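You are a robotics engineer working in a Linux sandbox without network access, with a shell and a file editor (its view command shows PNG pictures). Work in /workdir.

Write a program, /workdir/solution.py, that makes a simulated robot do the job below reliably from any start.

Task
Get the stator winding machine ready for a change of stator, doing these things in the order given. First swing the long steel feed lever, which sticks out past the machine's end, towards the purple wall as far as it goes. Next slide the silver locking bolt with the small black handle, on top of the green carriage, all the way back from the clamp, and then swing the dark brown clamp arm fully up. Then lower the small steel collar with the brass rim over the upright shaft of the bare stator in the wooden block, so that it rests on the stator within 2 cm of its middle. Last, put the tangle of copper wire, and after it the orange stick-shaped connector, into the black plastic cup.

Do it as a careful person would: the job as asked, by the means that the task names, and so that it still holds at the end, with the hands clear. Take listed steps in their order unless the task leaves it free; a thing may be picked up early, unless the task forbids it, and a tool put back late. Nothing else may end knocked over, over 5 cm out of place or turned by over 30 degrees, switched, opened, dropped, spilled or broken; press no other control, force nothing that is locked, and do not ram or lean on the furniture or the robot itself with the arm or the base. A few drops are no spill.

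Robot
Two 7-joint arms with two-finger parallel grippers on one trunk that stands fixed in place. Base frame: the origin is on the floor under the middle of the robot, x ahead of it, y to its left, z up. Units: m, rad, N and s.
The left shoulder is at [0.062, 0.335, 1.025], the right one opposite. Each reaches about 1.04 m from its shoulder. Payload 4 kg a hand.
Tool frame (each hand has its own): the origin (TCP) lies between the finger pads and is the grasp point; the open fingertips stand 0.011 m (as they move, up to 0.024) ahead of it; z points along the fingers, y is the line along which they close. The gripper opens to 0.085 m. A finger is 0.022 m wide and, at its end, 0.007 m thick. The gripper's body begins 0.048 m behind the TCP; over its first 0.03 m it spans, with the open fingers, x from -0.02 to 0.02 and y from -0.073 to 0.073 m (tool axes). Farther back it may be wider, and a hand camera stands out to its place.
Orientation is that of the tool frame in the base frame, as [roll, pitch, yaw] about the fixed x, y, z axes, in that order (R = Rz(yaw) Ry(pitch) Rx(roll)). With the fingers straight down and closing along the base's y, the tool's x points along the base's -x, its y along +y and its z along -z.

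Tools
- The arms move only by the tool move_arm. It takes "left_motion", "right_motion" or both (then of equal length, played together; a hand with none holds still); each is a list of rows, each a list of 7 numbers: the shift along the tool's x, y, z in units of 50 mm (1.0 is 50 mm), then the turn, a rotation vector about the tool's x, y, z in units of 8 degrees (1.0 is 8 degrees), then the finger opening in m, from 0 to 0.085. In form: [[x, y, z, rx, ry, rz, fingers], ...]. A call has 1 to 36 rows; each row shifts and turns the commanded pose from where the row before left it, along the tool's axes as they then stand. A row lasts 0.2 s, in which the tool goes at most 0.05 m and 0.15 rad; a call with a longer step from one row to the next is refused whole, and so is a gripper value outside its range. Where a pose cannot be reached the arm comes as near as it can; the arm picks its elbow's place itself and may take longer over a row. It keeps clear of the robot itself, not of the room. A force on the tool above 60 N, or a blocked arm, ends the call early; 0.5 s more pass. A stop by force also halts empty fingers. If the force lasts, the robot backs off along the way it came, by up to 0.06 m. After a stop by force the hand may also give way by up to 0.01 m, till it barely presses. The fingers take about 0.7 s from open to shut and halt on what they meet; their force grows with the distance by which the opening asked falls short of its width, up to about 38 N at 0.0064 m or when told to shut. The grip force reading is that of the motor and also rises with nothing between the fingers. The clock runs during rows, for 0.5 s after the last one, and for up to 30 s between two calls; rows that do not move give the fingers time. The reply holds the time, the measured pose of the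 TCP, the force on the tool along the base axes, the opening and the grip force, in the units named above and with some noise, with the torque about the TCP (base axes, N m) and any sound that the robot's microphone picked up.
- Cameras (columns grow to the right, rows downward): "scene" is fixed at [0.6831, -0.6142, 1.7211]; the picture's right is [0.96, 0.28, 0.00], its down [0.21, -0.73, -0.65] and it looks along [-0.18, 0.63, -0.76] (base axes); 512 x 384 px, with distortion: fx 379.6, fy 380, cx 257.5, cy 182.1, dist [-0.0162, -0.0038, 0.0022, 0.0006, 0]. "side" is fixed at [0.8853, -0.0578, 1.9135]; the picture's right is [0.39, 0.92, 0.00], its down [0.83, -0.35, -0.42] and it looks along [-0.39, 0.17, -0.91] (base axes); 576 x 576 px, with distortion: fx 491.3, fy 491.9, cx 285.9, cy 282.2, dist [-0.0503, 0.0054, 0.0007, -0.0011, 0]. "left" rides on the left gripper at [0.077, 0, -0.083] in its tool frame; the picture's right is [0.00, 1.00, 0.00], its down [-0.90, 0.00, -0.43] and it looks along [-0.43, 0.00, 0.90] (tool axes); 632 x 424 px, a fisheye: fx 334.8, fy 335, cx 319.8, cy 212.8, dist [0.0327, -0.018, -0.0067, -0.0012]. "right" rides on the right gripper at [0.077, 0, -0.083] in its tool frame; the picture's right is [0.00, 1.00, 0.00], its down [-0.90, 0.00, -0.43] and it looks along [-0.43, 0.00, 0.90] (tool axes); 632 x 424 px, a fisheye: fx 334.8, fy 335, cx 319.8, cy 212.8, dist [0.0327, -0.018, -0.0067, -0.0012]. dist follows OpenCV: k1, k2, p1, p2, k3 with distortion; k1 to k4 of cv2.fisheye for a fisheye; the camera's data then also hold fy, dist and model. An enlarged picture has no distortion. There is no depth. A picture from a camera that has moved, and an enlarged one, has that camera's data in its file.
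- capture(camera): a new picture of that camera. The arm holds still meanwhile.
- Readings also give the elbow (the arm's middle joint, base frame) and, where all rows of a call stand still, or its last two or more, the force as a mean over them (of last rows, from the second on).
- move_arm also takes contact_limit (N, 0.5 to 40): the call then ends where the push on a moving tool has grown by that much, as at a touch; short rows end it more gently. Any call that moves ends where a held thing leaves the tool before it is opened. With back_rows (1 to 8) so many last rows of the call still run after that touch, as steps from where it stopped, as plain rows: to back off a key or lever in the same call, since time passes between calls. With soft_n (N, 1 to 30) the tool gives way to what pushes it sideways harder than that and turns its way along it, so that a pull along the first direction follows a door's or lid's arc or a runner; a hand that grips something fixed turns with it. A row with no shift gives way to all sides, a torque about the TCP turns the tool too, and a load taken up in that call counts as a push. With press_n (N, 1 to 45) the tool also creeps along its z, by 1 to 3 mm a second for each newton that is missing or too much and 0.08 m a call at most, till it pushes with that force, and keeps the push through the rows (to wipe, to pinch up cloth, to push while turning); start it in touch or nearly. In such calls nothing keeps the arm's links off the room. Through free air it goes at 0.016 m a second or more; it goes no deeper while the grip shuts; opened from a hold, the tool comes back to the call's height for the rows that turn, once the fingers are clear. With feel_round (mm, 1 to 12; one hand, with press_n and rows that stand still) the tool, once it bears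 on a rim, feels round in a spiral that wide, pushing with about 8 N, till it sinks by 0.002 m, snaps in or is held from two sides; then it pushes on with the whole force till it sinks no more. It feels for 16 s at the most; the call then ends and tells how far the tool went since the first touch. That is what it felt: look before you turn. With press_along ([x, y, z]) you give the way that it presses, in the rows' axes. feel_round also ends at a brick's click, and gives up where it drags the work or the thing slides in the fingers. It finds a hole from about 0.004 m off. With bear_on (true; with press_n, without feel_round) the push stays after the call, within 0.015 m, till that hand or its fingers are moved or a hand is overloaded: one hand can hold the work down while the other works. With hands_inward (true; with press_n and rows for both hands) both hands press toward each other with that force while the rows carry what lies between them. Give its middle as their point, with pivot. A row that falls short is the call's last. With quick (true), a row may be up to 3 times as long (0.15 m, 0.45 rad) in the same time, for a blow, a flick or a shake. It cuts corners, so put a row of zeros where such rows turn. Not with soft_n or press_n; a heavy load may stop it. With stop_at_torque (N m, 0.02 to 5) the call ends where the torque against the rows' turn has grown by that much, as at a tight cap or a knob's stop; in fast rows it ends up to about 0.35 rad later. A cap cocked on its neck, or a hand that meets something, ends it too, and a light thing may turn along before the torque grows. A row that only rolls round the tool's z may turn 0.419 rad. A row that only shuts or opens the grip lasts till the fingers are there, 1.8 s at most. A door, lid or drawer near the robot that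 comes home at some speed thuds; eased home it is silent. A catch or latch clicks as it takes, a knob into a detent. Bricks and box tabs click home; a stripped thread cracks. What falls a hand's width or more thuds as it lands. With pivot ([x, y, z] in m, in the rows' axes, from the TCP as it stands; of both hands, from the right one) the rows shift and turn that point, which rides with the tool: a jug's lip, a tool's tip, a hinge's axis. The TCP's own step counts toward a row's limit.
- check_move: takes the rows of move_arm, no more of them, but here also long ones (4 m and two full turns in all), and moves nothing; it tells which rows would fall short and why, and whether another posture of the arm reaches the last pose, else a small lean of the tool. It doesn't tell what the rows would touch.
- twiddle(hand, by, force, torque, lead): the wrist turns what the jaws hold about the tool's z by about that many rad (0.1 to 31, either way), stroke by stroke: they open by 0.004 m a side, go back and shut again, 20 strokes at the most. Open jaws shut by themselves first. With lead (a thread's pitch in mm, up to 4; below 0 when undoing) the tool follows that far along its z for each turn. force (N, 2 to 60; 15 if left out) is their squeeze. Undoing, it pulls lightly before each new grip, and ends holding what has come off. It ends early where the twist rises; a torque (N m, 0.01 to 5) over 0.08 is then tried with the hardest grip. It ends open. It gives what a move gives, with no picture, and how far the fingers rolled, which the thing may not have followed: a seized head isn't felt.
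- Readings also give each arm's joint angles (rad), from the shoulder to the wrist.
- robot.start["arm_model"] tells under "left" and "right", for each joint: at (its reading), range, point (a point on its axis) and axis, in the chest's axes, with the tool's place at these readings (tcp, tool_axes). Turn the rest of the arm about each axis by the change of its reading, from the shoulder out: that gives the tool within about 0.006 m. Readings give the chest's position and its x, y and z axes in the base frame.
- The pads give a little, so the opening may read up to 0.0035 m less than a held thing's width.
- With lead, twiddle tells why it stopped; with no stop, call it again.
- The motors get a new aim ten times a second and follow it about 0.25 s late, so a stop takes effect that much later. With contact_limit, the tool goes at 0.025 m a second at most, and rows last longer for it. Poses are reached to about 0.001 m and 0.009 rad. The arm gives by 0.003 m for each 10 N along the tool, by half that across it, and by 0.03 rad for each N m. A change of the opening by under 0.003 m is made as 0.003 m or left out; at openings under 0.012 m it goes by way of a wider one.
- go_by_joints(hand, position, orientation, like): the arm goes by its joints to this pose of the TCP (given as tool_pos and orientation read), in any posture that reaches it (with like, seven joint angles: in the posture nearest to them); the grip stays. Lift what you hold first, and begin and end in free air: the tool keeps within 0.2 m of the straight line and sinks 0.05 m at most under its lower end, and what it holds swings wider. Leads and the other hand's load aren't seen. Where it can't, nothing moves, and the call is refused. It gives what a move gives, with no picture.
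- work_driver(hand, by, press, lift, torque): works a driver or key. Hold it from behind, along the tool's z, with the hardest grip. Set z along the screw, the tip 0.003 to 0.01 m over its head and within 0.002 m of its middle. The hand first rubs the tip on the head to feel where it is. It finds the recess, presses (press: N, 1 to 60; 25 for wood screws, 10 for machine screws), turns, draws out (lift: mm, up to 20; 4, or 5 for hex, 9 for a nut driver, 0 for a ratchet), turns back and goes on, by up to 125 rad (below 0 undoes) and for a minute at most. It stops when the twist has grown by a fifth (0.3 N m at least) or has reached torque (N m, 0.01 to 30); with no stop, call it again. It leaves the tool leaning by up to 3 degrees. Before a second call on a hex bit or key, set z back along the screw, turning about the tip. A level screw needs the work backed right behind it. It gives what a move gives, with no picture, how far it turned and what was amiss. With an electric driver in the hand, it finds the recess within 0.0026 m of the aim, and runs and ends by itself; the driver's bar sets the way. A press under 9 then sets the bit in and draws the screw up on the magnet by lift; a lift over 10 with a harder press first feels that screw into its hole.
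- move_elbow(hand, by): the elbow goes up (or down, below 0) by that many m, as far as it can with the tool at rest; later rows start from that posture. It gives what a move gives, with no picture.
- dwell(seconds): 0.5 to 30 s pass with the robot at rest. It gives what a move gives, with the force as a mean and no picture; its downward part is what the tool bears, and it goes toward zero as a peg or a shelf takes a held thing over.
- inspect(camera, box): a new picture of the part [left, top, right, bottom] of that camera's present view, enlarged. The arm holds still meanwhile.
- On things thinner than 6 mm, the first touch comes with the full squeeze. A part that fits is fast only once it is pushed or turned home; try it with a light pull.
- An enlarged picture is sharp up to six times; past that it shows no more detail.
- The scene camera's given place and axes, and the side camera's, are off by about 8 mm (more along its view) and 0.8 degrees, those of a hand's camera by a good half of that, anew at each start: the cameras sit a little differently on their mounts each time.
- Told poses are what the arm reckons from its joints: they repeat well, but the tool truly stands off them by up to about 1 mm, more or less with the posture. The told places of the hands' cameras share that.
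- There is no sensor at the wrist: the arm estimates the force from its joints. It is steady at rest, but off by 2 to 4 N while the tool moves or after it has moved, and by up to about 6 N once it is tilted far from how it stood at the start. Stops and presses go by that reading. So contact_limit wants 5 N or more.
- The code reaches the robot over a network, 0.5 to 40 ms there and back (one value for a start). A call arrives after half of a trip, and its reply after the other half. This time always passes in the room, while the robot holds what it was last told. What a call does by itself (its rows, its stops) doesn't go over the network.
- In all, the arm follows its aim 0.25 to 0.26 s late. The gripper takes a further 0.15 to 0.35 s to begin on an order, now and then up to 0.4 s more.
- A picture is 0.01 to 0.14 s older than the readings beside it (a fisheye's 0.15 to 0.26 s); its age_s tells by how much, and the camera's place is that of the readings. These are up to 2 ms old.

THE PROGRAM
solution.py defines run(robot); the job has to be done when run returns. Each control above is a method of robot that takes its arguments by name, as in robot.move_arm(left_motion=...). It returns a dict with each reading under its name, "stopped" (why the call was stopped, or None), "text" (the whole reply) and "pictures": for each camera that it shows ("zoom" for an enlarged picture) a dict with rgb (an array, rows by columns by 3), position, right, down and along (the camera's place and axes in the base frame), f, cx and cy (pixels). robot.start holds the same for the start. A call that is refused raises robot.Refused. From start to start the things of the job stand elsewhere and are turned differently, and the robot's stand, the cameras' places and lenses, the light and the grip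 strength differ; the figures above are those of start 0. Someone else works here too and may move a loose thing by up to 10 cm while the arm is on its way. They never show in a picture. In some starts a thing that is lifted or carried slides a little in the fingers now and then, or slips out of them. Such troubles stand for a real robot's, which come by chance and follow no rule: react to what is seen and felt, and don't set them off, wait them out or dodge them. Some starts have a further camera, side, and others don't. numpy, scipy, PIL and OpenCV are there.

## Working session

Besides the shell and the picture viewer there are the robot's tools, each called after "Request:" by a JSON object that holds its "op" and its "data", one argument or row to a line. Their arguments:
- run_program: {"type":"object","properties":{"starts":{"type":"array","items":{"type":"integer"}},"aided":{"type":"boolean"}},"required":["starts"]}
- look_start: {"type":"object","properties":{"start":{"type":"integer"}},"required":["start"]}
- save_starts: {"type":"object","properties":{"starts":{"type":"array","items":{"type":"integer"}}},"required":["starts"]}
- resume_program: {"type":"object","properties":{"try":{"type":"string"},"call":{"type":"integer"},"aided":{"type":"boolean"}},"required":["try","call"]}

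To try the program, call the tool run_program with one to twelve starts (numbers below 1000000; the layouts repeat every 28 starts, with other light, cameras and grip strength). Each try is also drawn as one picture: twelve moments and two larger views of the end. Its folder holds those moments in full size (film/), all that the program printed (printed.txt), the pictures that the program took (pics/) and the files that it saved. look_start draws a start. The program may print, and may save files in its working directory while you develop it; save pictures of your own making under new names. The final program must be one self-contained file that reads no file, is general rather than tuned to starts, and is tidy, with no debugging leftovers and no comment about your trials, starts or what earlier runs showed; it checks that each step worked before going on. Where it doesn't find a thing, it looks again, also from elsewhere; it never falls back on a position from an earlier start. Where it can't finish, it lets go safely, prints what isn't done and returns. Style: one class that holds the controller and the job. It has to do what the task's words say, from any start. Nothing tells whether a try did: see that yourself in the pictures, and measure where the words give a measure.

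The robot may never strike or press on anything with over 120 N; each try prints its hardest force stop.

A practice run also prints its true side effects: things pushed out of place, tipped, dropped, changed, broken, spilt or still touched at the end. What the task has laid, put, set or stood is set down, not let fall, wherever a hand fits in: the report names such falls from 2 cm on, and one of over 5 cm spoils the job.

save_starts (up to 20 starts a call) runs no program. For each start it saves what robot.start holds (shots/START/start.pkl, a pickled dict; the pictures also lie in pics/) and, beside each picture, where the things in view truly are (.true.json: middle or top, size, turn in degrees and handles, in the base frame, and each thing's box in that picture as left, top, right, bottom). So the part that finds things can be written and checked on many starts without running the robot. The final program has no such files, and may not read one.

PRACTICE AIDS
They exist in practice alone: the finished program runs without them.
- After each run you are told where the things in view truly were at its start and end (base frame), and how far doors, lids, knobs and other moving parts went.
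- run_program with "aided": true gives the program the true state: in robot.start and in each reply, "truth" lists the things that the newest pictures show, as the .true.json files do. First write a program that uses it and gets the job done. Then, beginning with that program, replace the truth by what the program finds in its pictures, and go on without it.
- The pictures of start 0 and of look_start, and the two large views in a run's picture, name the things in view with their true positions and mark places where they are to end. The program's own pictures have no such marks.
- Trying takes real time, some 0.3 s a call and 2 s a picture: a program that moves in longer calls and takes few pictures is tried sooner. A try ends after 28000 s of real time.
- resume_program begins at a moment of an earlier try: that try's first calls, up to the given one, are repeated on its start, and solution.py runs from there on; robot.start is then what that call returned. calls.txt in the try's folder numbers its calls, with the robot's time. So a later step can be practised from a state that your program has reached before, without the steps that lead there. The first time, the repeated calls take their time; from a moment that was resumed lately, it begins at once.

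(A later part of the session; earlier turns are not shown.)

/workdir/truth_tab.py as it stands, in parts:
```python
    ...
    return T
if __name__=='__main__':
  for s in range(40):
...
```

```bash
cd /workdir; mkdir -p v; cat > mont.py <<'E'
import sys,cv2,numpy as np
def mont(files,out,cols=3,scale=1.0,labels=None):
    ims=[cv2.imread(f) if isinstance(f,str) else f for f in files]
    ims=[cv2.resize(i,None,fx=scale,fy=scale,interpolation=cv2.INTER_AREA if scale<1 else cv2.INTER_CUBIC) for i in ims]
    h=max(i.shape[0] for i in ims);w=max(i.shape[1] for i in ims)
    rows=(len(ims)+cols-1)//cols
    M=np.zeros((rows*h,cols*w,3),np.uint8)
    for k,i in enumerate(ims):
        y,x=k//cols*h,k%cols*w
        M[y:y+i.shape[0],x:x+i.shape[1]]=i
        l=labels[k] if labels else (files[k][-32:] if isinstance(files[k],str) else str(k))
        cv2.putText(M,str(l),(x+3,y+14),0,0.45,(0,255,255),1)
    cv2.imwrite(out,M)
if __name__=='__main__':
    mont(sys.argv[4:],sys.argv[1],int(sys.argv[2]),float(sys.argv[3]))
E
python3 mont.py v/a.png 3 1 shots/{1,2,3,4,5,6,7,8,9}/pics/000_scene.png; python3 mont.py v/b.png 3 0.9 shots/{1,2,3,4,5,6}/pics/000_side.png
python3 - <<'E'
import pickle,numpy as np
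for s in range(40):
    d=pickle.load(open(f'/workdir/shots/{s}/start.pkl','rb'))
    P=d['pictures']
    print(s,d['left_tool_pos'],d['left_orientation'],d['right_tool_pos'],d['right_orientation'],d['chest position'],P['scene']['position'],P['scene']['f'],P['left']['f'],P['side']['position'] if 'side' in P else None)
E
```

```text
0 [0.3319, 0.1773, 1.1771] [3.141, 0.0, -3.14] [0.3645, -0.0938, 1.1997] [-3.141, -0.002, 3.14] [0.0001, 0.0001, 1.0246] [ 0.6831 -0.6142  1.7211] 379.6 334.8 [ 0.8853 -0.0578  1.9135]
1 [0.3342, 0.1732, 1.1766] [3.141, 0.0, -3.139] [0.3679, -0.0776, 1.1771] [-3.141, 0.0, -3.14] [-0.0001, 0.0, 1.0249] [1.123  0.4678 1.6587] 385.2 334.8 [5.1170e-01 1.8000e-03 1.9755e+00]
2 [0.3555, 0.1223, 1.2226] [3.141, 0.0, -3.14] [0.3525, -0.1303, 1.2113] [-3.141, 0.002, 3.141] [-0.0001, 0.0, 1.0248] [0.9225 1.0182 2.2963] 524.2 334.8 [0.8308 0.1021 1.9322]
3 [0.3494, 0.1395, 1.1771] [-3.14, 0.0, -3.14] [0.3415, -0.1598, 1.2217] [-3.142, 0.005, -3.14] [0.0, 0.0001, 1.0251] [0.8535 0.4667 1.7368] 380.7 334.8 [0.8296 0.1654 2.2695]
4 [0.3494, 0.1399, 1.2174] [3.141, 0.0, -3.142] [0.35, -0.1383, 1.177] [-3.142, 0.0, -3.14] [-0.0, -0.0, 1.0248] [0.713  0.6178 1.681 ] 475.5 334.8 [ 0.4691 -0.0078  1.9647]
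5 [0.35, 0.1387, 1.1766] [-3.14, -0.002, -3.14] [0.341, -0.1592, 1.2015] [-3.142, 0.0, 3.141] [-0.0001, -0.0, 1.0248] [0.8185 0.8282 1.9921] 524.2 334.8 [ 0.6711 -0.0631  1.9744]
6 [0.3986, 0.2287, 1.1766] [3.142, -0.002, 3.14] [0.3559, -0.1212, 1.177] [-3.141, 0.0, -3.141] [-0.0, -0.0001, 1.0248] [0.6923 0.5125 1.7992] 461.3 334.8 [ 0.7604 -0.0351  2.3116]
7 [0.3985, 0.2292, 1.1768] [-3.142, 0.0, -3.142] [0.3548, -0.1221, 1.1769] [-3.14, 0.0, 3.141] [0.0001, -0.0, 1.0247] [0.8467 0.6816 1.5768] 461.3 334.8 [0.4772 0.3009 1.9183]
8 [0.4022, 0.2231, 1.177] [3.141, 0.0, -3.142] [0.3507, -0.1351, 1.2113] [-3.14, 0.0, 3.141] [-0.0001, -0.0001, 1.0248] [0.9114 0.6331 1.5985] 442.4 334.8 [ 0.7431 -0.0516  1.9577]
9 [0.3814, 0.2573, 1.1991] [-3.141, -0.002, -3.142] [0.3636, -0.0964, 1.1772] [-3.141, 0.0, -3.142] [0.0001, -0.0002, 1.0248] [0.6916 0.5815 1.7896] 483.0 334.8 [ 0.7712 -0.0058  1.9613]
10 [0.3424, 0.1555, 1.1769] [-3.141, 0.0, -3.141] [0.3513, -0.134, 1.1768] [-3.14, 0.0, -3.14] [-0.0002, 0.0, 1.0249] [0.546  0.5147 1.816 ] 400.9 334.8 [ 0.9549 -0.1146  1.9047]
11 [0.3512, 0.1341, 1.1767] [3.14, -0.002, -3.141] [0.3618, -0.1034, 1.2019] [-3.142, 0.0, 3.142] [-0.0002, -0.0001, 1.0248] [0.843  0.5836 1.6291] 443.5 334.8 [0.634  0.0539 1.9628]
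12 [0.3323, 0.1745, 1.1773] [-3.142, -0.002, 3.138] [0.3648, -0.0919, 1.1769] [-3.142, 0.0, -3.141] [0.0002, -0.0001, 1.0248] [0.8308 0.5605 1.7291] 386.3 334.8 [ 0.8874 -0.0725  1.9064]
13 [0.3447, 0.1513, 1.2078] [3.14, -0.002, -3.139] [0.3593, -0.1113, 1.2078] [-3.141, -0.002, -3.141] [0.0001, -0.0001, 1.0248] [0.75   0.5972 1.7098] 459.5 334.8 [ 0.8256 -0.0666  2.299 ]
14 [0.3998, 0.2274, 1.1772] [-3.14, 0.002, -3.14] [0.3528, -0.1316, 1.1772] [-3.142, 0.002, 3.141] [-0.0002, -0.0002, 1.0247] [0.9271 0.4888 1.7349] 369.7 334.8 [ 0.7373 -0.136   1.9478]
15 [0.3341, 0.173, 1.1774] [-3.14, 0.0, -3.14] [0.3608, -0.1056, 1.1772] [-3.141, 0.0, 3.141] [0.0, -0.0, 1.0247] [0.9201 0.5768 1.7189] 378.7 334.8 [ 0.5738 -0.1629  1.9594]
16 [0.3418, 0.1584, 1.1772] [-3.141, 0.0, -3.138] [0.3393, -0.5411, 1.1767] [3.141, -0.002, 3.141] [-0.0001, -0.0, 1.0249] [0.9212 0.682  1.656 ] 404.1 334.8 [0.8998 0.0636 2.0052]
17 [0.3462, 0.1472, 1.1768] [-3.142, 0.0, -3.14] [0.3975, -0.2313, 1.1765] [3.141, -0.002, -3.14] [-0.0, -0.0002, 1.0248] [0.8022 0.6673 1.5268] 464.6 334.8 [0.6256 0.0588 1.9601]
18 [0.3569, 0.1183, 1.1984] [3.141, 0.0, -3.141] [0.3238, -0.1912, 1.2102] [3.142, 0.0, 3.141] [0.0001, -0.0, 1.025] [0.8376 0.6091 2.054 ] 524.2 334.8 [ 0.7318 -0.1001  1.9452]
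19 [0.3388, 0.1638, 1.1769] [3.142, 0.0, 3.142] [0.357, -0.1186, 1.1768] [3.14, 0.0, 3.14] [-0.0001, -0.0, 1.0249] [1.0763 0.277  1.7472] 367.8 334.8 [0.5897 0.4041 2.2635]
20 [0.3984, 0.2308, 1.1779] [3.14, 0.004, -3.14] [0.3572, -0.1171, 1.1775] [-3.141, 0.002, -3.141] [0.0001, -0.0, 1.0247] [0.972  0.8412 1.9481] 524.2 334.8 [ 0.8951 -0.1003  1.9183]
21 [0.3512, 0.1344, 1.1769] [3.141, 0.0, -3.142] [0.3333, -0.1747, 1.2226] [3.141, 0.0, 3.141] [-0.0, -0.0001, 1.0249] [0.7963 0.6418 1.5788] 481.1 334.8 [0.3513 0.1567 1.9263]
22 [0.3936, 0.2377, 1.177] [3.142, 0.0, -3.14] [0.342, -0.1555, 1.177] [-3.141, 0.0, -3.14] [-0.0001, 0.0001, 1.025] [1.0825 0.5141 2.087 ] 491.6 334.8 [ 0.7171 -0.0179  1.9641]
23 [0.3535, 0.128, 1.1768] [-3.142, 0.0, -3.141] [0.3352, -0.1706, 1.2143] [3.14, 0.002, -3.142] [-0.0001, 0.0001, 1.0249] [1.1901 0.2294 1.6933] 387.8 334.8 [ 0.5797 -0.2655  1.9435]
24 [0.386, 0.249, 1.1766] [-3.14, -0.001, 3.14] [0.3632, -0.0976, 1.2197] [3.139, 0.0, -3.14] [0.0001, 0.0002, 1.0249] [1.1789 0.4023 1.6493] 382.7 334.8 [0.5906 0.3433 1.9251]
25 [0.3516, 0.133, 1.1772] [-3.14, 0.0, -3.141] [0.345, -0.1494, 1.1777] [-3.142, 0.004, -3.141] [-0.0, 0.0001, 1.0247] [1.3082 0.3233 2.0271] 524.2 334.8 [ 0.668  -0.0199  1.9715]
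26 [0.3248, 0.1897, 1.2002] [3.141, 0.0, 3.142] [0.3632, -0.0961, 1.2091] [3.141, -0.002, 3.141] [-0.0002, 0.0, 1.0248] [0.6712 0.6332 1.7192] 487.5 334.8 [0.4826 0.3637 2.2792]
27 [0.3339, 0.1728, 1.1765] [3.142, -0.002, -3.14] [0.3547, -0.1246, 1.1771] [-3.141, 0.0, -3.14] [0.0, 0.0, 1.0247] [1.0105 0.3806 1.7955] 370.3 334.8 [0.5231 0.0693 1.9769]
28 [0.3411, 0.158, 1.1768] [3.141, -0.002, -3.14] [0.3473, -0.1446, 1.1772] [3.142, 0.001, -3.14] [-0.0002, -0.0001, 1.0249] [0.7802 0.7365 1.5234] 496.1 334.8 [0.7607 0.3897 2.244 ]
29 [0.3347, 0.1712, 1.1767] [3.141, 0.0, -3.141] [0.3525, -0.1312, 1.177] [3.141, 0.0, 3.141] [0.0001, -0.0, 1.0248] [0.8475 0.5526 1.7648] 388.4 334.8 [ 0.6764 -0.1106  1.9653]
30 [0.3544, 0.1257, 1.1772] [-3.142, 0.0, -3.141] [0.3539, -0.1272, 1.1769] [-3.142, 0.0, -3.141] [0.0, 0.0001, 1.0248] [0.9935 0.3005 1.807 ] 375.8 334.8 [ 0.5022 -0.2087  1.952 ]
31 [0.3525, 0.1319, 1.1767] [3.141, -0.005, -3.14] [0.3591, -0.1134, 1.1774] [3.142, 0.002, -3.141] [-0.0001, -0.0001, 1.0247] [0.8095 0.4943 1.7325] 410.2 334.8 [ 0.478  -0.1944  1.9585]
32 [0.3434, 0.154, 1.1773] [-3.141, 0.0, -3.142] [0.3382, -0.1649, 1.1771] [-3.141, 0.0, 3.142] [-0.0, 0.0001, 1.0249] [1.0448 0.5325 2.0936] 524.2 334.8 [ 0.8439 -0.0815  1.9356]
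33 [0.3403, 0.1607, 1.1772] [-3.14, 0.0, 3.142] [0.3503, -0.1363, 1.2095] [-3.14, -0.003, 3.14] [0.0, 0.0, 1.0249] [1.0264 0.4656 1.7363] 371.4 334.8 [ 0.5705 -0.2051  1.9515]
34 [0.3494, 0.1405, 1.1772] [-3.141, 0.002, -3.14] [0.3602, -0.1093, 1.1767] [-3.14, 0.0, 3.14] [0.0001, -0.0001, 1.0249] [1.1223 0.6137 2.0033] 524.2 334.8 [ 0.4605 -0.2218  1.9458]
35 [0.3463, 0.1464, 1.1769] [3.141, 0.0, 3.14] [0.3615, -0.105, 1.1769] [3.141, 0.0, -3.142] [-0.0001, 0.0001, 1.0247] [0.9445 0.4083 1.7759] 380.1 334.8 [ 0.3789 -0.1698  1.9423]
36 [0.3472, 0.1466, 1.1772] [-3.141, 0.002, -3.14] [0.3512, -0.1341, 1.1772] [3.141, 0.0, -3.141] [0.0, -0.0, 1.0248] [1.1125 0.3754 1.6768] 381.7 334.8 [0.556  0.1923 1.9517]
37 [0.3928, 0.2395, 1.1769] [-3.142, 0.0, 3.141] [0.3629, -0.098, 1.1771] [-3.141, 0.0, -3.141] [0.0, 0.0, 1.0248] [1.1131 0.4257 1.6972] 382.7 334.8 [0.498  0.0094 1.9758]
38 [0.3323, 0.1762, 1.1768] [-3.142, 0.0, 3.141] [0.3542, -0.1266, 1.1768] [3.141, 0.0, 3.141] [-0.0001, -0.0002, 1.0249] [0.8662 0.5706 1.7385] 427.2 334.8 [ 0.5098 -0.0703  2.3221]
39 [0.3499, 0.1375, 1.177] [-3.141, 0.0, 3.14] [0.3578, -0.117, 1.1771] [-3.142, 0.0, 3.141] [-0.0, -0.0, 1.0249] [0.8753 0.5164 1.6823] 398.9 334.8 [0.5479 0.0763 1.9646]
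```

View /workdir/v/a.png

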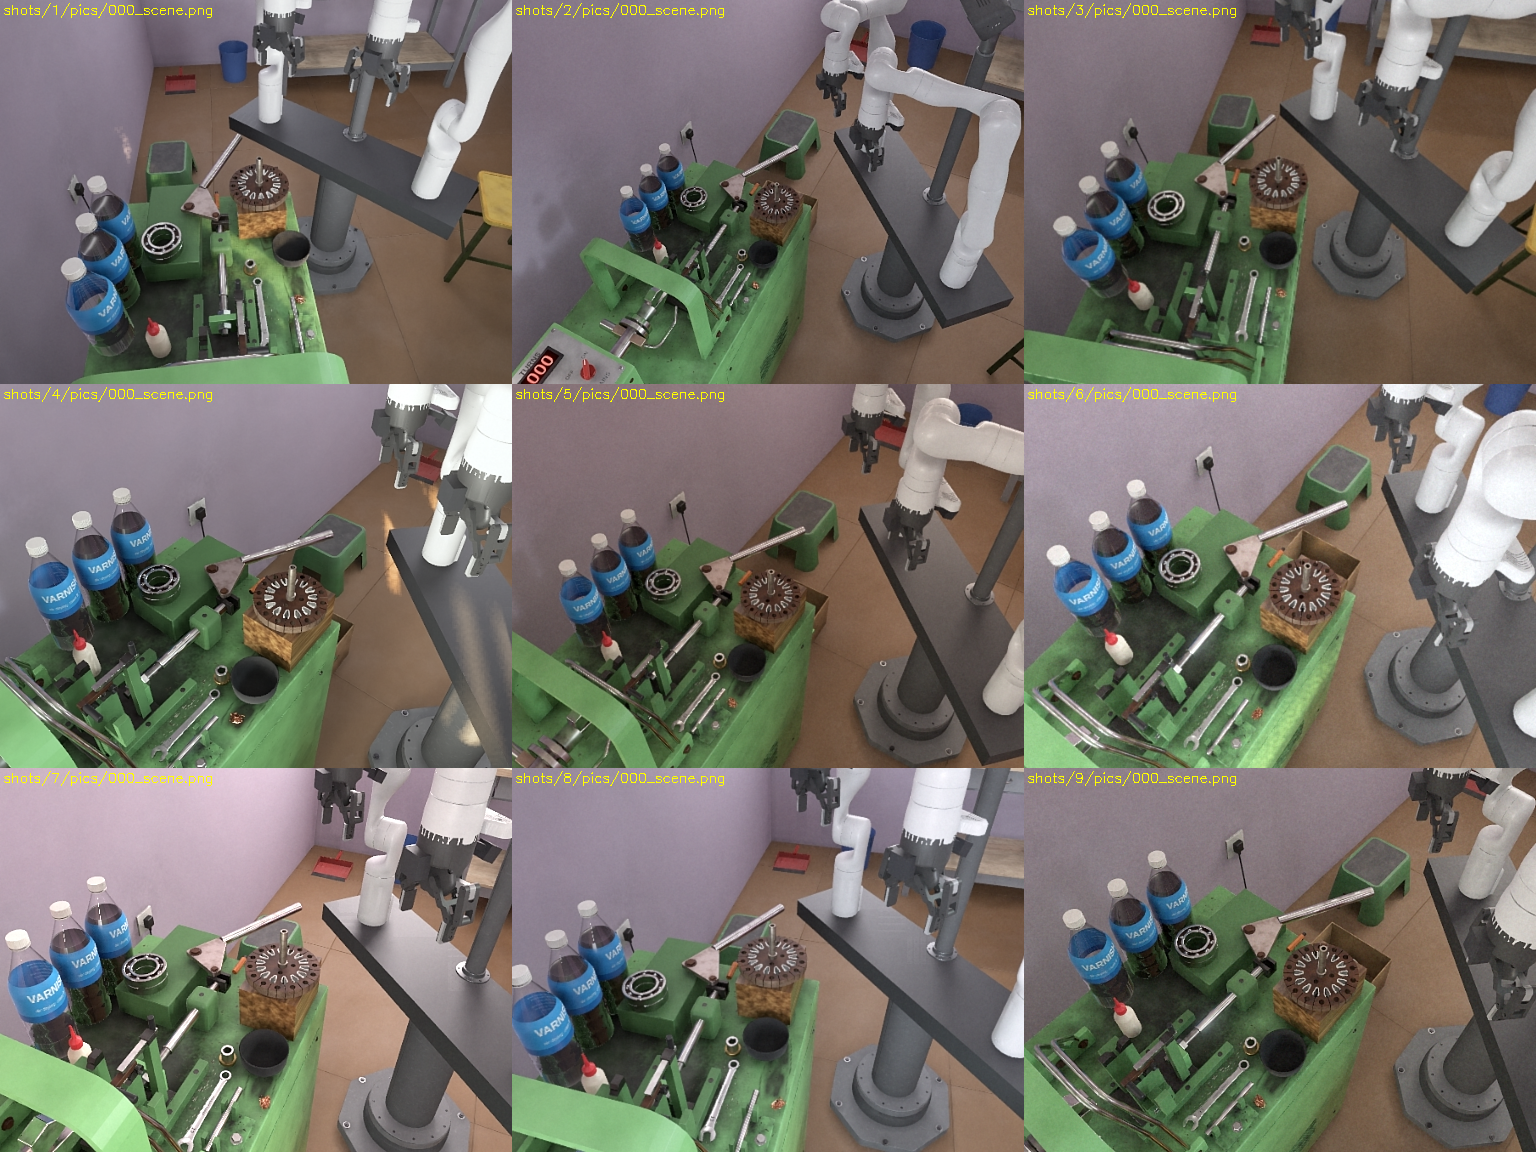

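View /workdir/v/b.png

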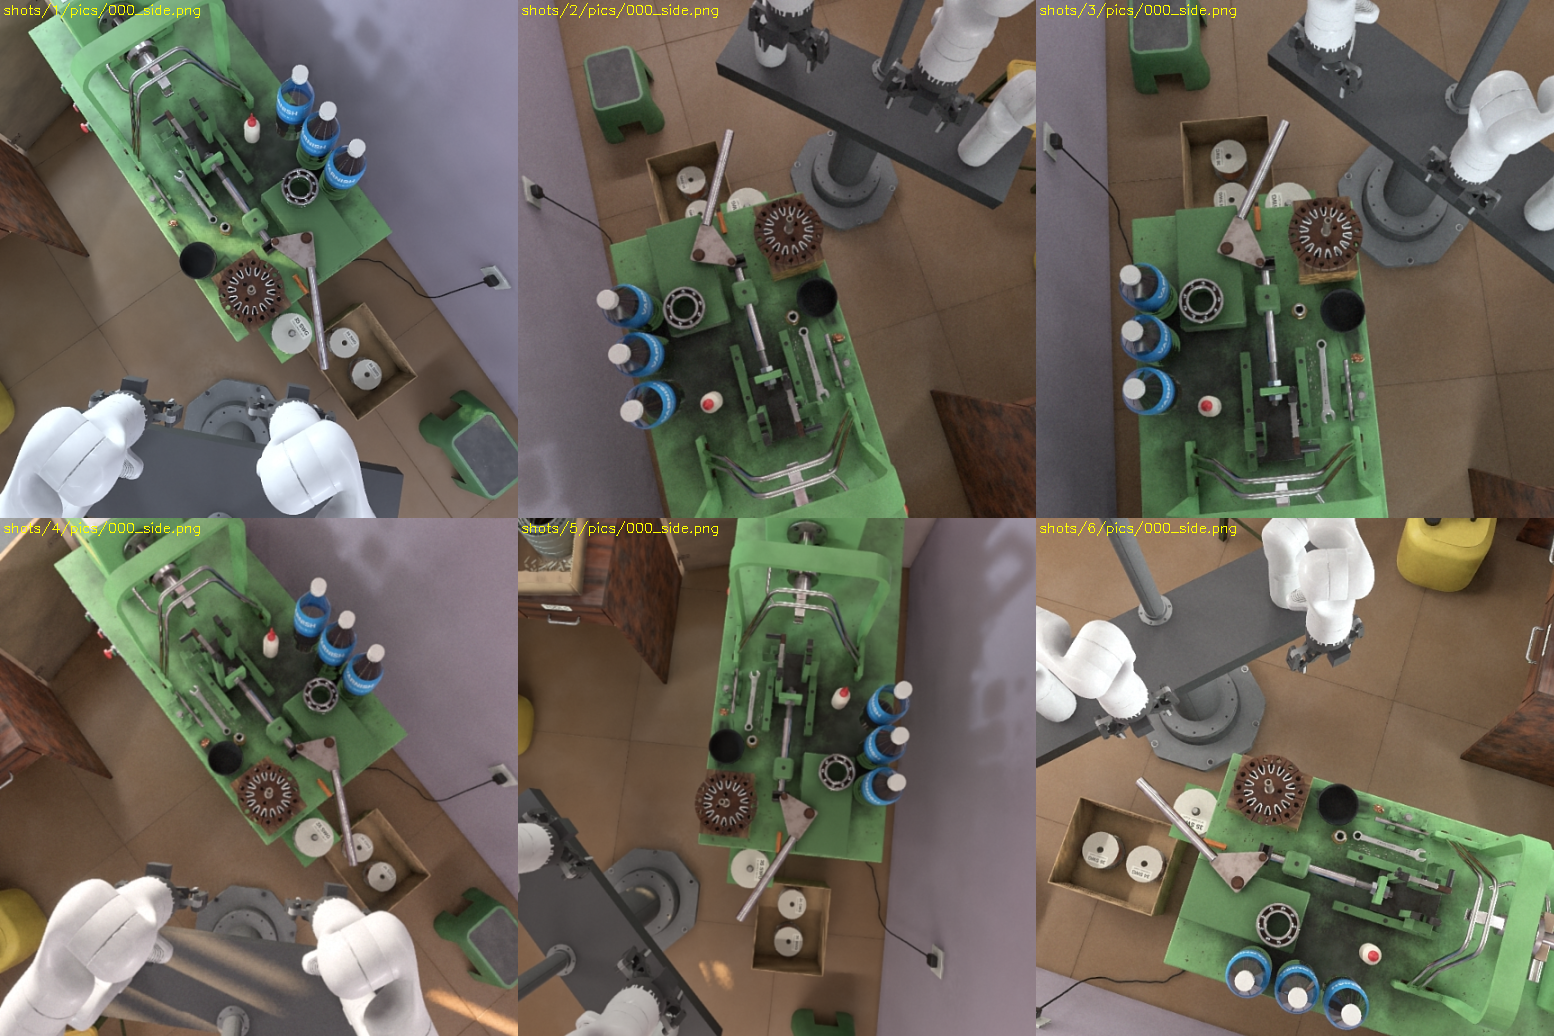

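```bash
cd /workdir; cat > lib.py <<'E'
import numpy as np, cv2, pickle
from scipy.spatial.transform import Rotation as Rot
def pose(r,h):
    return np.array(r[h+'_tool_pos']),Rot.from_euler('xyz',r[h+'_orientation']).as_matrix()
def down(yaw,tilt=0.):
    """fingers down, camera side towards -heading; tilt>0 points fingers along heading"""
    R0=np.diag([-1.,1,-1])
    return Rot.from_euler('z',yaw).as_matrix()@Rot.from_euler('y',-tilt).as_matrix()@R0
def rows_to(p0,R0,p1,R1,grip,step=0.04,turn=0.13,nmin=1):
    rv=Rot.from_matrix(R0.T@R1).as_rotvec()
    n=int(max(nmin,np.ceil(np.linalg.norm(p1-p0)/step),np.ceil(np.linalg.norm(rv)/turn)))
    rows=[];R=R0.copy();dR=Rot.from_rotvec(rv/n).as_matrix()
    for i in range(n):
        rows.append([*(R.T@(p1-p0)/n/0.05),*(rv/n/np.radians(8)),grip]);R=R@dR
    return [[float(x) for x in r] for r in rows]
class X:
    def __init__(s,robot):
        s.robot=robot;s.r=robot.start;s.n=0
        s.grip={h:s.r[h+'_opening'] for h in('left','right')}
    def go(s,h,p,R=None,grip=None,step=0.04,turn=0.13,nmin=1,**kw):
        p0,R0=pose(s.r,h)
        if R is None:R=R0
        if grip is not None:s.grip[h]=grip
        rows=rows_to(p0,R0,np.array(p,float),R,s.grip[h],step,turn,nmin)
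        for i in range(0,len(rows),36):
            s.r=s.robot.move_arm(**{h+'_motion':rows[i:i+36]},**kw)
            if s.r['stopped']:break
        p1,R1=pose(s.r,h)
        print('go',h,np.round(p,4),'err',np.round((p1-p)*1000,1),'%.3f'%np.linalg.norm(Rot.from_matrix(R.T@R1).as_rotvec()),'F',s.r[h+'_ft_force'],'open',s.r[h+'_opening'],s.r[h+'_gripper_force'],s.r['stopped'],'t',s.r['time_s'],'q',s.r[h+'_joint angles'],list(s.r.get('pictures',{})))
        return s.r
    def snap(s,cam,name=None):
        r=s.robot.capture(camera=cam);s.n+=1
        p=r['pictures'][cam]
        pickle.dump(p,open(f'p{s.n:02d}_{name or cam}.pkl','wb'))
        return p
    def zoom(s,cam,box,name=None):
        r=s.robot.inspect(camera=cam,box=[int(b) for b in box]);s.n+=1
        p=r['pictures']['zoom']
        pickle.dump(p,open(f'p{s.n:02d}_{name or cam}z.pkl','wb'))
        return p
E
cat > e1.py <<'E'
def run(robot):
    x=X(robot)
    print(robot.start.keys())
    o=np.array([0.682,-0.116,0]);c=np.sqrt(.5)
    M=lambda u,v,z:o+np.array([c*(u-v),c*(u+v),z])
    q=np.pi/4
    r=x.go('left',M(0.10,0.2,1.2),down(q))
    print(r['text']);print(r.keys())
    x.snap('left')
    x.go('left',M(0.2,0.15,1.17),down(q));x.snap('left')
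    x.go('left',M(0.3,0.11,1.15),down(q));x.snap('left')
    z=x.zoom('left',[220,140,420,340]);print({k:v if k!='rgb' else v.shape for k,v in z.items()})
    x.go('left',M(0.3,0.2,1.15),down(-q,0.5));x.snap('left')
    x.go('left',M(0.33,0.2,1.07),down(-q,0.7));x.snap('left')
    x.zoom('left',[220,140,420,340])
    x.go('left',M(0.3,0.25,1.2),down(0,0));x.snap('left')
    x.go('left',[0.4,0.35,1.25],down(0,0))
    x.go('right',M(-0.1,0.06,1.15),down(q));x.snap('right')
    x.go('right',M(-0.15,0.06,1.08),down(q,0.4));x.snap('right')
    x.go('right',M(-0.05,0.06,1.15),down(q,0));x.snap('right')
    x.go('right',M(0.05,0.06,1.15),down(q,0));x.snap('right')
    x.snap('side');x.snap('scene')
E
cat lib.py e1.py > solution.py
```

```text
(no output)
```

Request:
{"op": "run_program", "data": {
  "starts": [0],
  "aided": true
}}

```text
start 0: the program ran to its end; ended at 19 s after 25 calls; force stops 0; side effects: none; picture: runs/003_start0/film.png
truly, at the start (base frame, m): feed lever middle [0.565, -0.142, 0.932], turned to 56.0 degrees (shut 0.0, open 56.0); clamp locking bolt middle [0.841, 0.195, 1.04], slid to 0.055 (shut 0.0, open 0.055); shaft clamp middle [0.879, 0.243, 1.025], turned to -0.0 degrees (shut 0.0, open 115.0); shaft spacer collar middle [0.658, 0.092, 0.865], turned -45.0 degrees; bare stator middle [0.506, -0.003, 0.981], turned -45.0 degrees; copper wire wad middle [0.646, 0.177, 0.855], turned -175.0 degrees; canopy black top [0.594, 0.12, 0.854], turned -45.0 degrees; orange lead connector middle [0.573, -0.132, 0.856], turned -45.0 degrees; wooden stator stand middle [0.506, -0.003, 0.9], turned 45.0 degrees; fan canopy middle [0.594, 0.12, 0.87], turned -45.0 degrees
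truly, at the end (base frame, m): feed lever middle [0.565, -0.142, 0.932], turned to 56.0 degrees (shut 0.0, open 56.0); clamp locking bolt middle [0.841, 0.195, 1.04], slid to 0.055 (shut 0.0, open 0.055); shaft clamp middle [0.879, 0.243, 1.025], turned to -0.0 degrees (shut 0.0, open 115.0); shaft spacer collar middle [0.658, 0.092, 0.865], turned -45.0 degrees; bare stator middle [0.506, -0.003, 0.981], turned -45.0 degrees; copper wire wad middle [0.646, 0.177, 0.855], turned -175.0 degrees; canopy black top [0.594, 0.12, 0.854], turned -45.0 degrees; orange lead connector middle [0.573, -0.132, 0.856], turned -45.0 degrees; wooden stator stand middle [0.506, -0.003, 0.9], turned 45.0 degrees; open ball bearing middle [0.799, -0.08, 0.948], turned -25.0 degrees; open ball bearing middle [0.799, -0.08, 0.928], turned -45.0 degrees; sealed varnish bottle middle [0.854, -0.174, 0.985], turned -117.0 degrees; fan canopy middle [0.594, 0.12, 0.87], turned -45.0 degrees; sealed varnish bottle middle [0.924, -0.104, 0.985], turned -126.0 degrees; varnish bottle cap middle [0.995, -0.033, 1.113], turned -135.0 degrees; spanner middle [0.728, 0.184, 0.854], turned 45.0 degrees
truly, parts that move: feed lever turns from 0 (shut) to 56 (open) degrees: 56 at the start, 56 to 56 on the way, 56 at the end; clamp locking bolt slides from 0 (shut) to 55 (open) mm: 55 at the start, 55 to 55 on the way, 55 at the end; shaft clamp turns from 0 (shut) to 115 (open) degrees: -0 at the start, -0 to -0 on the way, -0 at the end; stator slide slides from 0 (shut) to 70 (open) mm: 70 at the start, 70 to 70 on the way, 70 at the end
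chest position: [0.0001, 0.0001, 1.0246]
chest axes: [[1.0, -0.0001, 0.0001], [0.0001, 1.0, 0.0], [-0.0001, 0.0, 1.0]]
dict_keys(['stopped', 'text', 'time_s', 'left_tool_pos', 'left_orientation', 'left_ft_force', 'left_torque', 'left_opening', 'left_gripper_force', 'left_joint angles', 'left_elbow', 'left hand out of reach, approached as far as the arm can', 'right_tool_pos', 'right_orientation', 'right_ft_force', 'right_torque', 'right_opening', 'right_gripper_force', 'right_joint angles', 'right_elbow', "left joints allow a turn about the tool's z of", 'chest position', 'chest axes', 'truth', 'pictures'])
go left [0.7174 0.1315 1.17  ] err [-155.2  -16.9   21.8] 0.154 F [-0.5, 0.1, 0.5] open 0.085 0.1 None t 2.9 q [0.398, 0.688, -0.033, 0.382, 0.028, 2.059, 2.1] []
go left [0.8164 0.1739 1.15  ] err [-246.1  -56.4   38. ] 0.146 F [0.4, 0.8, 0.2] open 0.085 0.1 None t 3.7 q [0.382, 0.703, -0.033, 0.363, 0.021, 2.058, 2.103] []
{'position': array([0.5076, 0.0726, 1.2705]), 'right': array([-0.5984,  0.8011, -0.0164]), 'down': array([0.717 , 0.5445, 0.4352]), 'along': array([ 0.3576,  0.2486, -0.9001]), 'f': 981.6, 'cx': 315.2, 'cy': 226.4, 'age_s': 0.23, 'rgb': (632, 632, 3)}
go left [0.7527 0.2376 1.15  ] err [-36.6 -23.7   8.3] 0.297 F [0.7, 1.6, 0.1] open 0.085 0.1 None t 7.6 q [-0.204, 1.051, -2.025, 0.648, 1.543, 1.831, 3.056] []
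go left [0.7739 0.2588 1.07  ] err [-50.9 -38.3  77.3] 0.353 F [0.3, 2.3, 0.6] open 0.085 0.0 None t 8.5 q [-0.248, 1.1, -2.094, 0.726, 1.585, 1.806, 3.06] []
go left [0.7174 0.2729 1.2   ] err [  3.2 -42.3 -44.7] 0.552 F [-0.4, 0.9, -0.7] open 0.085 0.1 None t 9.5 q [-0.162, 1.042, -2.023, 0.534, 1.604, 1.88, 3.061] []
go left [0.4  0.35 1.25] err [-0.4 -0.1 -0.2] 0.004 F [-0.6, 0.9, 2.6] open 0.085 0.1 None t 12.1 q [-0.93, 0.424, -1.597, 1.049, 0.482, 2.053, 2.714] []
go right [ 0.5689 -0.1443  1.15  ] err [-11.2   2.1   0.3] 0.046 F [-0.9, 0.1, 0.2] open 0.085 0.1 None t 15.1 q [-0.023, 0.848, -1.513, 0.723, 1.011, 2.049, 3.06] []
go right [ 0.5335 -0.1796  1.08  ] err [-1.   0.3  0.7] 0.009 F [-0.3, 1.3, -0.9] open 0.085 0.1 None t 16.5 q [-0.654, 0.892, -1.847, 1.571, 1.0, 1.401, 2.841] []
go right [ 0.6042 -0.1089  1.15  ] err [-15.5 -15.2 -16.3] 0.087 F [-0.8, -0.4, -0.1] open 0.085 0.0 None t 18.4 q [-0.009, 0.969, -1.778, 0.726, 1.272, 2.049, 3.056] []
go right [ 0.6749 -0.0382  1.15  ] err [-84.5 -83.5 -15.9] 0.089 F [-0.7, -0.1, -0.4] open 0.085 0.0 None t 19.1 q [0.002, 0.967, -1.77, 0.71, 1.278, 2.047, 3.063] []
```

```bash
cd /workdir; ls -R runs/003_start0 | head -80; cat runs/003_start0/printed.txt | head -60; cat runs/003_start0/calls.txt | cut -c1-200
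```

```text
runs/003_start0:
calls.txt
film
film.png
p01_left.pkl
p02_left.pkl
p03_left.pkl
p04_leftz.pkl
p05_left.pkl
p06_left.pkl
p07_leftz.pkl
p08_left.pkl
p09_right.pkl
p10_right.pkl
p11_right.pkl
p12_right.pkl
p13_side.pkl
p14_scene.pkl
pics
printed.txt
solution.py

runs/003_start0/film:
00_0s.png
01_0s.png
02_8s.png
03_8s.png
04_8s.png
05_15s.png
06_15s.png
07_19s.png
08_19s.png
09_19s.png
10_19s.png
11_19s.png

runs/003_start0/pics:
000_left.json
000_left.png
000_right.json
000_right.png
000_scene.json
000_scene.png
000_side.json
000_side.png
002_left.json
002_left.png
004_left.json
004_left.png
006_left.json
006_left.png
007_zoom.json
007_zoom.png
010_left.json
010_left.png
012_left.json
012_left.png
013_zoom.json
013_zoom.png
015_left.json
015_left.png
019_right.json
019_right.png
021_right.json
021_right.png
023_right.json
023_right.png
025_right.json
025_right.png
026_side.json
026_side.png
027_scene.json
027_scene.png
dict_keys(['stopped', 'text', 'time_s', 'left_tool_pos', 'left_orientation', 'left_ft_force', 'left_torque', 'left_opening', 'left_gripper_force', 'left_joint angles', 'left_elbow', 'right_tool_pos', 'right_orientation', 'right_ft_force', 'right_torque', 'right_opening', 'right_gripper_force', 'right_joint angles', 'right_elbow', 'chest position', 'chest axes', 'truth', 'pictures', 'arm_model'])
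go left [0.6113 0.0961 1.2   ] err [-58.8  17.6  -6.9] 0.166 F [-0.4, 1.7, 0.9] open 0.085 0.1 None t 2.1 q [0.422, 0.661, 0.038, 0.428, -0.023, 2.051, 2.119] []
time_s: 2.1
left_tool_pos: [0.5525, 0.1137, 1.1931]
left_orientation: [-3.142, 0.003, -2.522]
left_ft_force: [-0.4, 1.7, 0.9]
left_torque: [-0.28, 0.08, 0.1]
left_opening: 0.085
left_gripper_force: 0.1
left_joint angles: [0.422, 0.661, 0.038, 0.428, -0.023, 2.051, 2.119]
left_elbow: [0.2979, 0.229, 1.3572]
left hand out of reach, approached as far as the arm can: row 7 (row 7: joint 6 at its end (1 is at the shoulder); short by 0.025 m and 0.07 rad)
right_tool_pos: [0.3645, -0.0938, 1.1997]
right_orientation: [-3.141, 0.0, 3.14]
right_ft_force: [-0.1, -0.3, 0.1]
right_torque: [0.01, -0.05, -0.02]
right_opening: 0.085
right_gripper_force: 0.1
right_joint angles: [0.6, 0.192, -0.075, 1.15, 0.014, 1.799, 2.47]
right_elbow: [0.1289, -0.2891, 1.438]
left joints allow a turn about the tool's z of: [1.047, -5.236]
chest position: [0.0001, 0.0001, 1.0246]
chest axes: [[1.0, -0.0001, 0.0001], [0.0001, 1.0, 0.0], [-0.0001, 0.0, 1.0]]
dict_keys(['stopped', 'text', 'time_s', 'left_tool_pos', 'left_orientation', 'left_ft_force', 'left_torque', 'left_opening', 'left_gripper_force', 'left_joint angles', 'left_elbow', 'left hand out of reach, approached as far as the arm can', 'right_tool_pos', 'right_orientation', 'right_ft_force', 'right_torque', 'right_opening', 'right_gripper_force', 'right_joint angles', 'right_elbow', "left joints allow a turn about the tool's z of", 'chest position', 'chest axes', 'truth', 'pictures'])
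go left [0.7174 0.1315 1.17  ] err [-155.2  -16.9   21.8] 0.154 F [-0.5, 0.1, 0.5] open 0.085 0.1 None t 2.9 q [0.398, 0.688, -0.033, 0.382, 0.028, 2.059, 2.1] []
go left [0.8164 0.1739 1.15  ] err [-246.1  -56.4   38. ] 0.146 F [0.4, 0.8, 0.2] open 0.085 0.1 None t 3.7 q [0.382, 0.703, -0.033, 0.363, 0.021, 2.058, 2.103] []
{'position': array([0.5076, 0.0726, 1.2705]), 'right': array([-0.5984,  0.8011, -0.0164]), 'down': array([0.717 , 0.5445, 0.4352]), 'along': array([ 0.3576,  0.2486, -0.9001]), 'f': 981.6, 'cx': 315.2, 'cy': 226.4, 'age_s': 0.23, 'rgb': (632, 632, 3)}
go left [0.7527 0.2376 1.15  ] err [-36.6 -23.7   8.3] 0.297 F [0.7, 1.6, 0.1] open 0.085 0.1 None t 7.6 q [-0.204, 1.051, -2.025, 0.648, 1.543, 1.831, 3.056] []
go left [0.7739 0.2588 1.07  ] err [-50.9 -38.3  77.3] 0.353 F [0.3, 2.3, 0.6] open 0.085 0.0 None t 8.5 q [-0.248, 1.1, -2.094, 0.726, 1.585, 1.806, 3.06] []
go left [0.7174 0.2729 1.2   ] err [  3.2 -42.3 -44.7] 0.552 F [-0.4, 0.9, -0.7] open 0.085 0.1 None t 9.5 q [-0.162, 1.042, -2.023, 0.534, 1.604, 1.88, 3.061] []
go left [0.4  0.35 1.25] err [-0.4 -0.1 -0.2] 0.004 F [-0.6, 0.9, 2.6] open 0.085 0.1 None t 12.1 q [-0.93, 0.424, -1.597, 1.049, 0.482, 2.053, 2.714] []
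go right [ 0.5689 -0.1443  1.15  ] err [-11.2   2.1   0.3] 0.046 F [-0.9, 0.1, 0.2] open 0.085 0.1 None t 15.1 q [-0.023, 0.848, -1.513, 0.723, 1.011, 2.049, 3.06] []
go right [ 0.5335 -0.1796  1.08  ] err [-1.   0.3  0.7] 0.009 F [-0.3, 1.3, -0.9] open 0.085 0.1 None t 16.5 q [-0.654, 0.892, -1.847, 1.571, 1.0, 1.401, 2.841] []
go right [ 0.6042 -0.1089  1.15  ] err [-15.5 -15.2 -16.3] 0.087 F [-0.8, -0.4, -0.1] open 0.085 0.0 None t 18.4 q [-0.009, 0.969, -1.778, 0.726, 1.272, 2.049, 3.056] []
go right [ 0.6749 -0.0382  1.15  ] err [-84.5 -83.5 -15.9] 0.089 F [-0.7, -0.1, -0.4] open 0.085 0.0 None t 19.1 q [0.002, 0.967, -1.77, 0.71, 1.278, 2.047, 3.063] []
1 2.1 s move_arm
2 2.1 s capture
3 2.9 s move_arm
4 2.9 s capture
5 3.7 s move_arm
6 3.7 s capture
7 3.8 s inspect
8 7.6 s move_arm
9 7.6 s capture
10 8.5 s move_arm
11 8.5 s capture
12 8.6 s inspect
13 9.5 s move_arm
14 9.6 s capture
15 12.1 s move_arm
16 15.1 s move_arm
17 15.1 s capture
18 16.5 s move_arm
19 16.5 s capture
20 18.4 s move_arm
21 18.4 s capture
22 19.1 s move_arm
23 19.2 s capture
24 19.2 s capture
25 19.3 s capture
```

View /workdir/runs/003_start0/film.png

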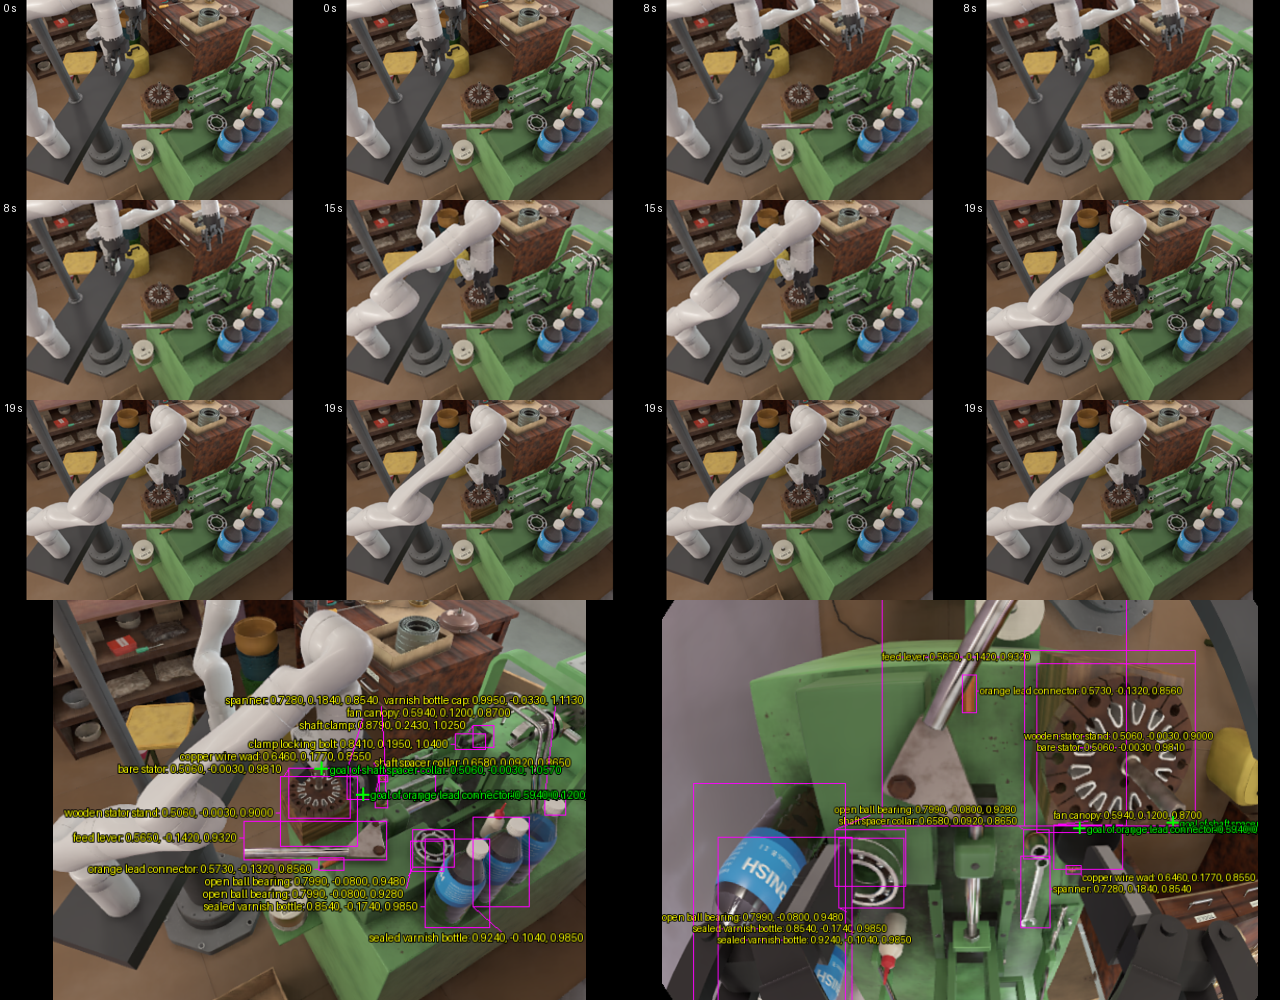

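```bash
cd /workdir; python3 mont.py v/a.png 2 1.2 runs/003_start0/pics/{002_left,010_left,012_left,015_left,019_right,021_right}.png
```

```text
(no output)
```

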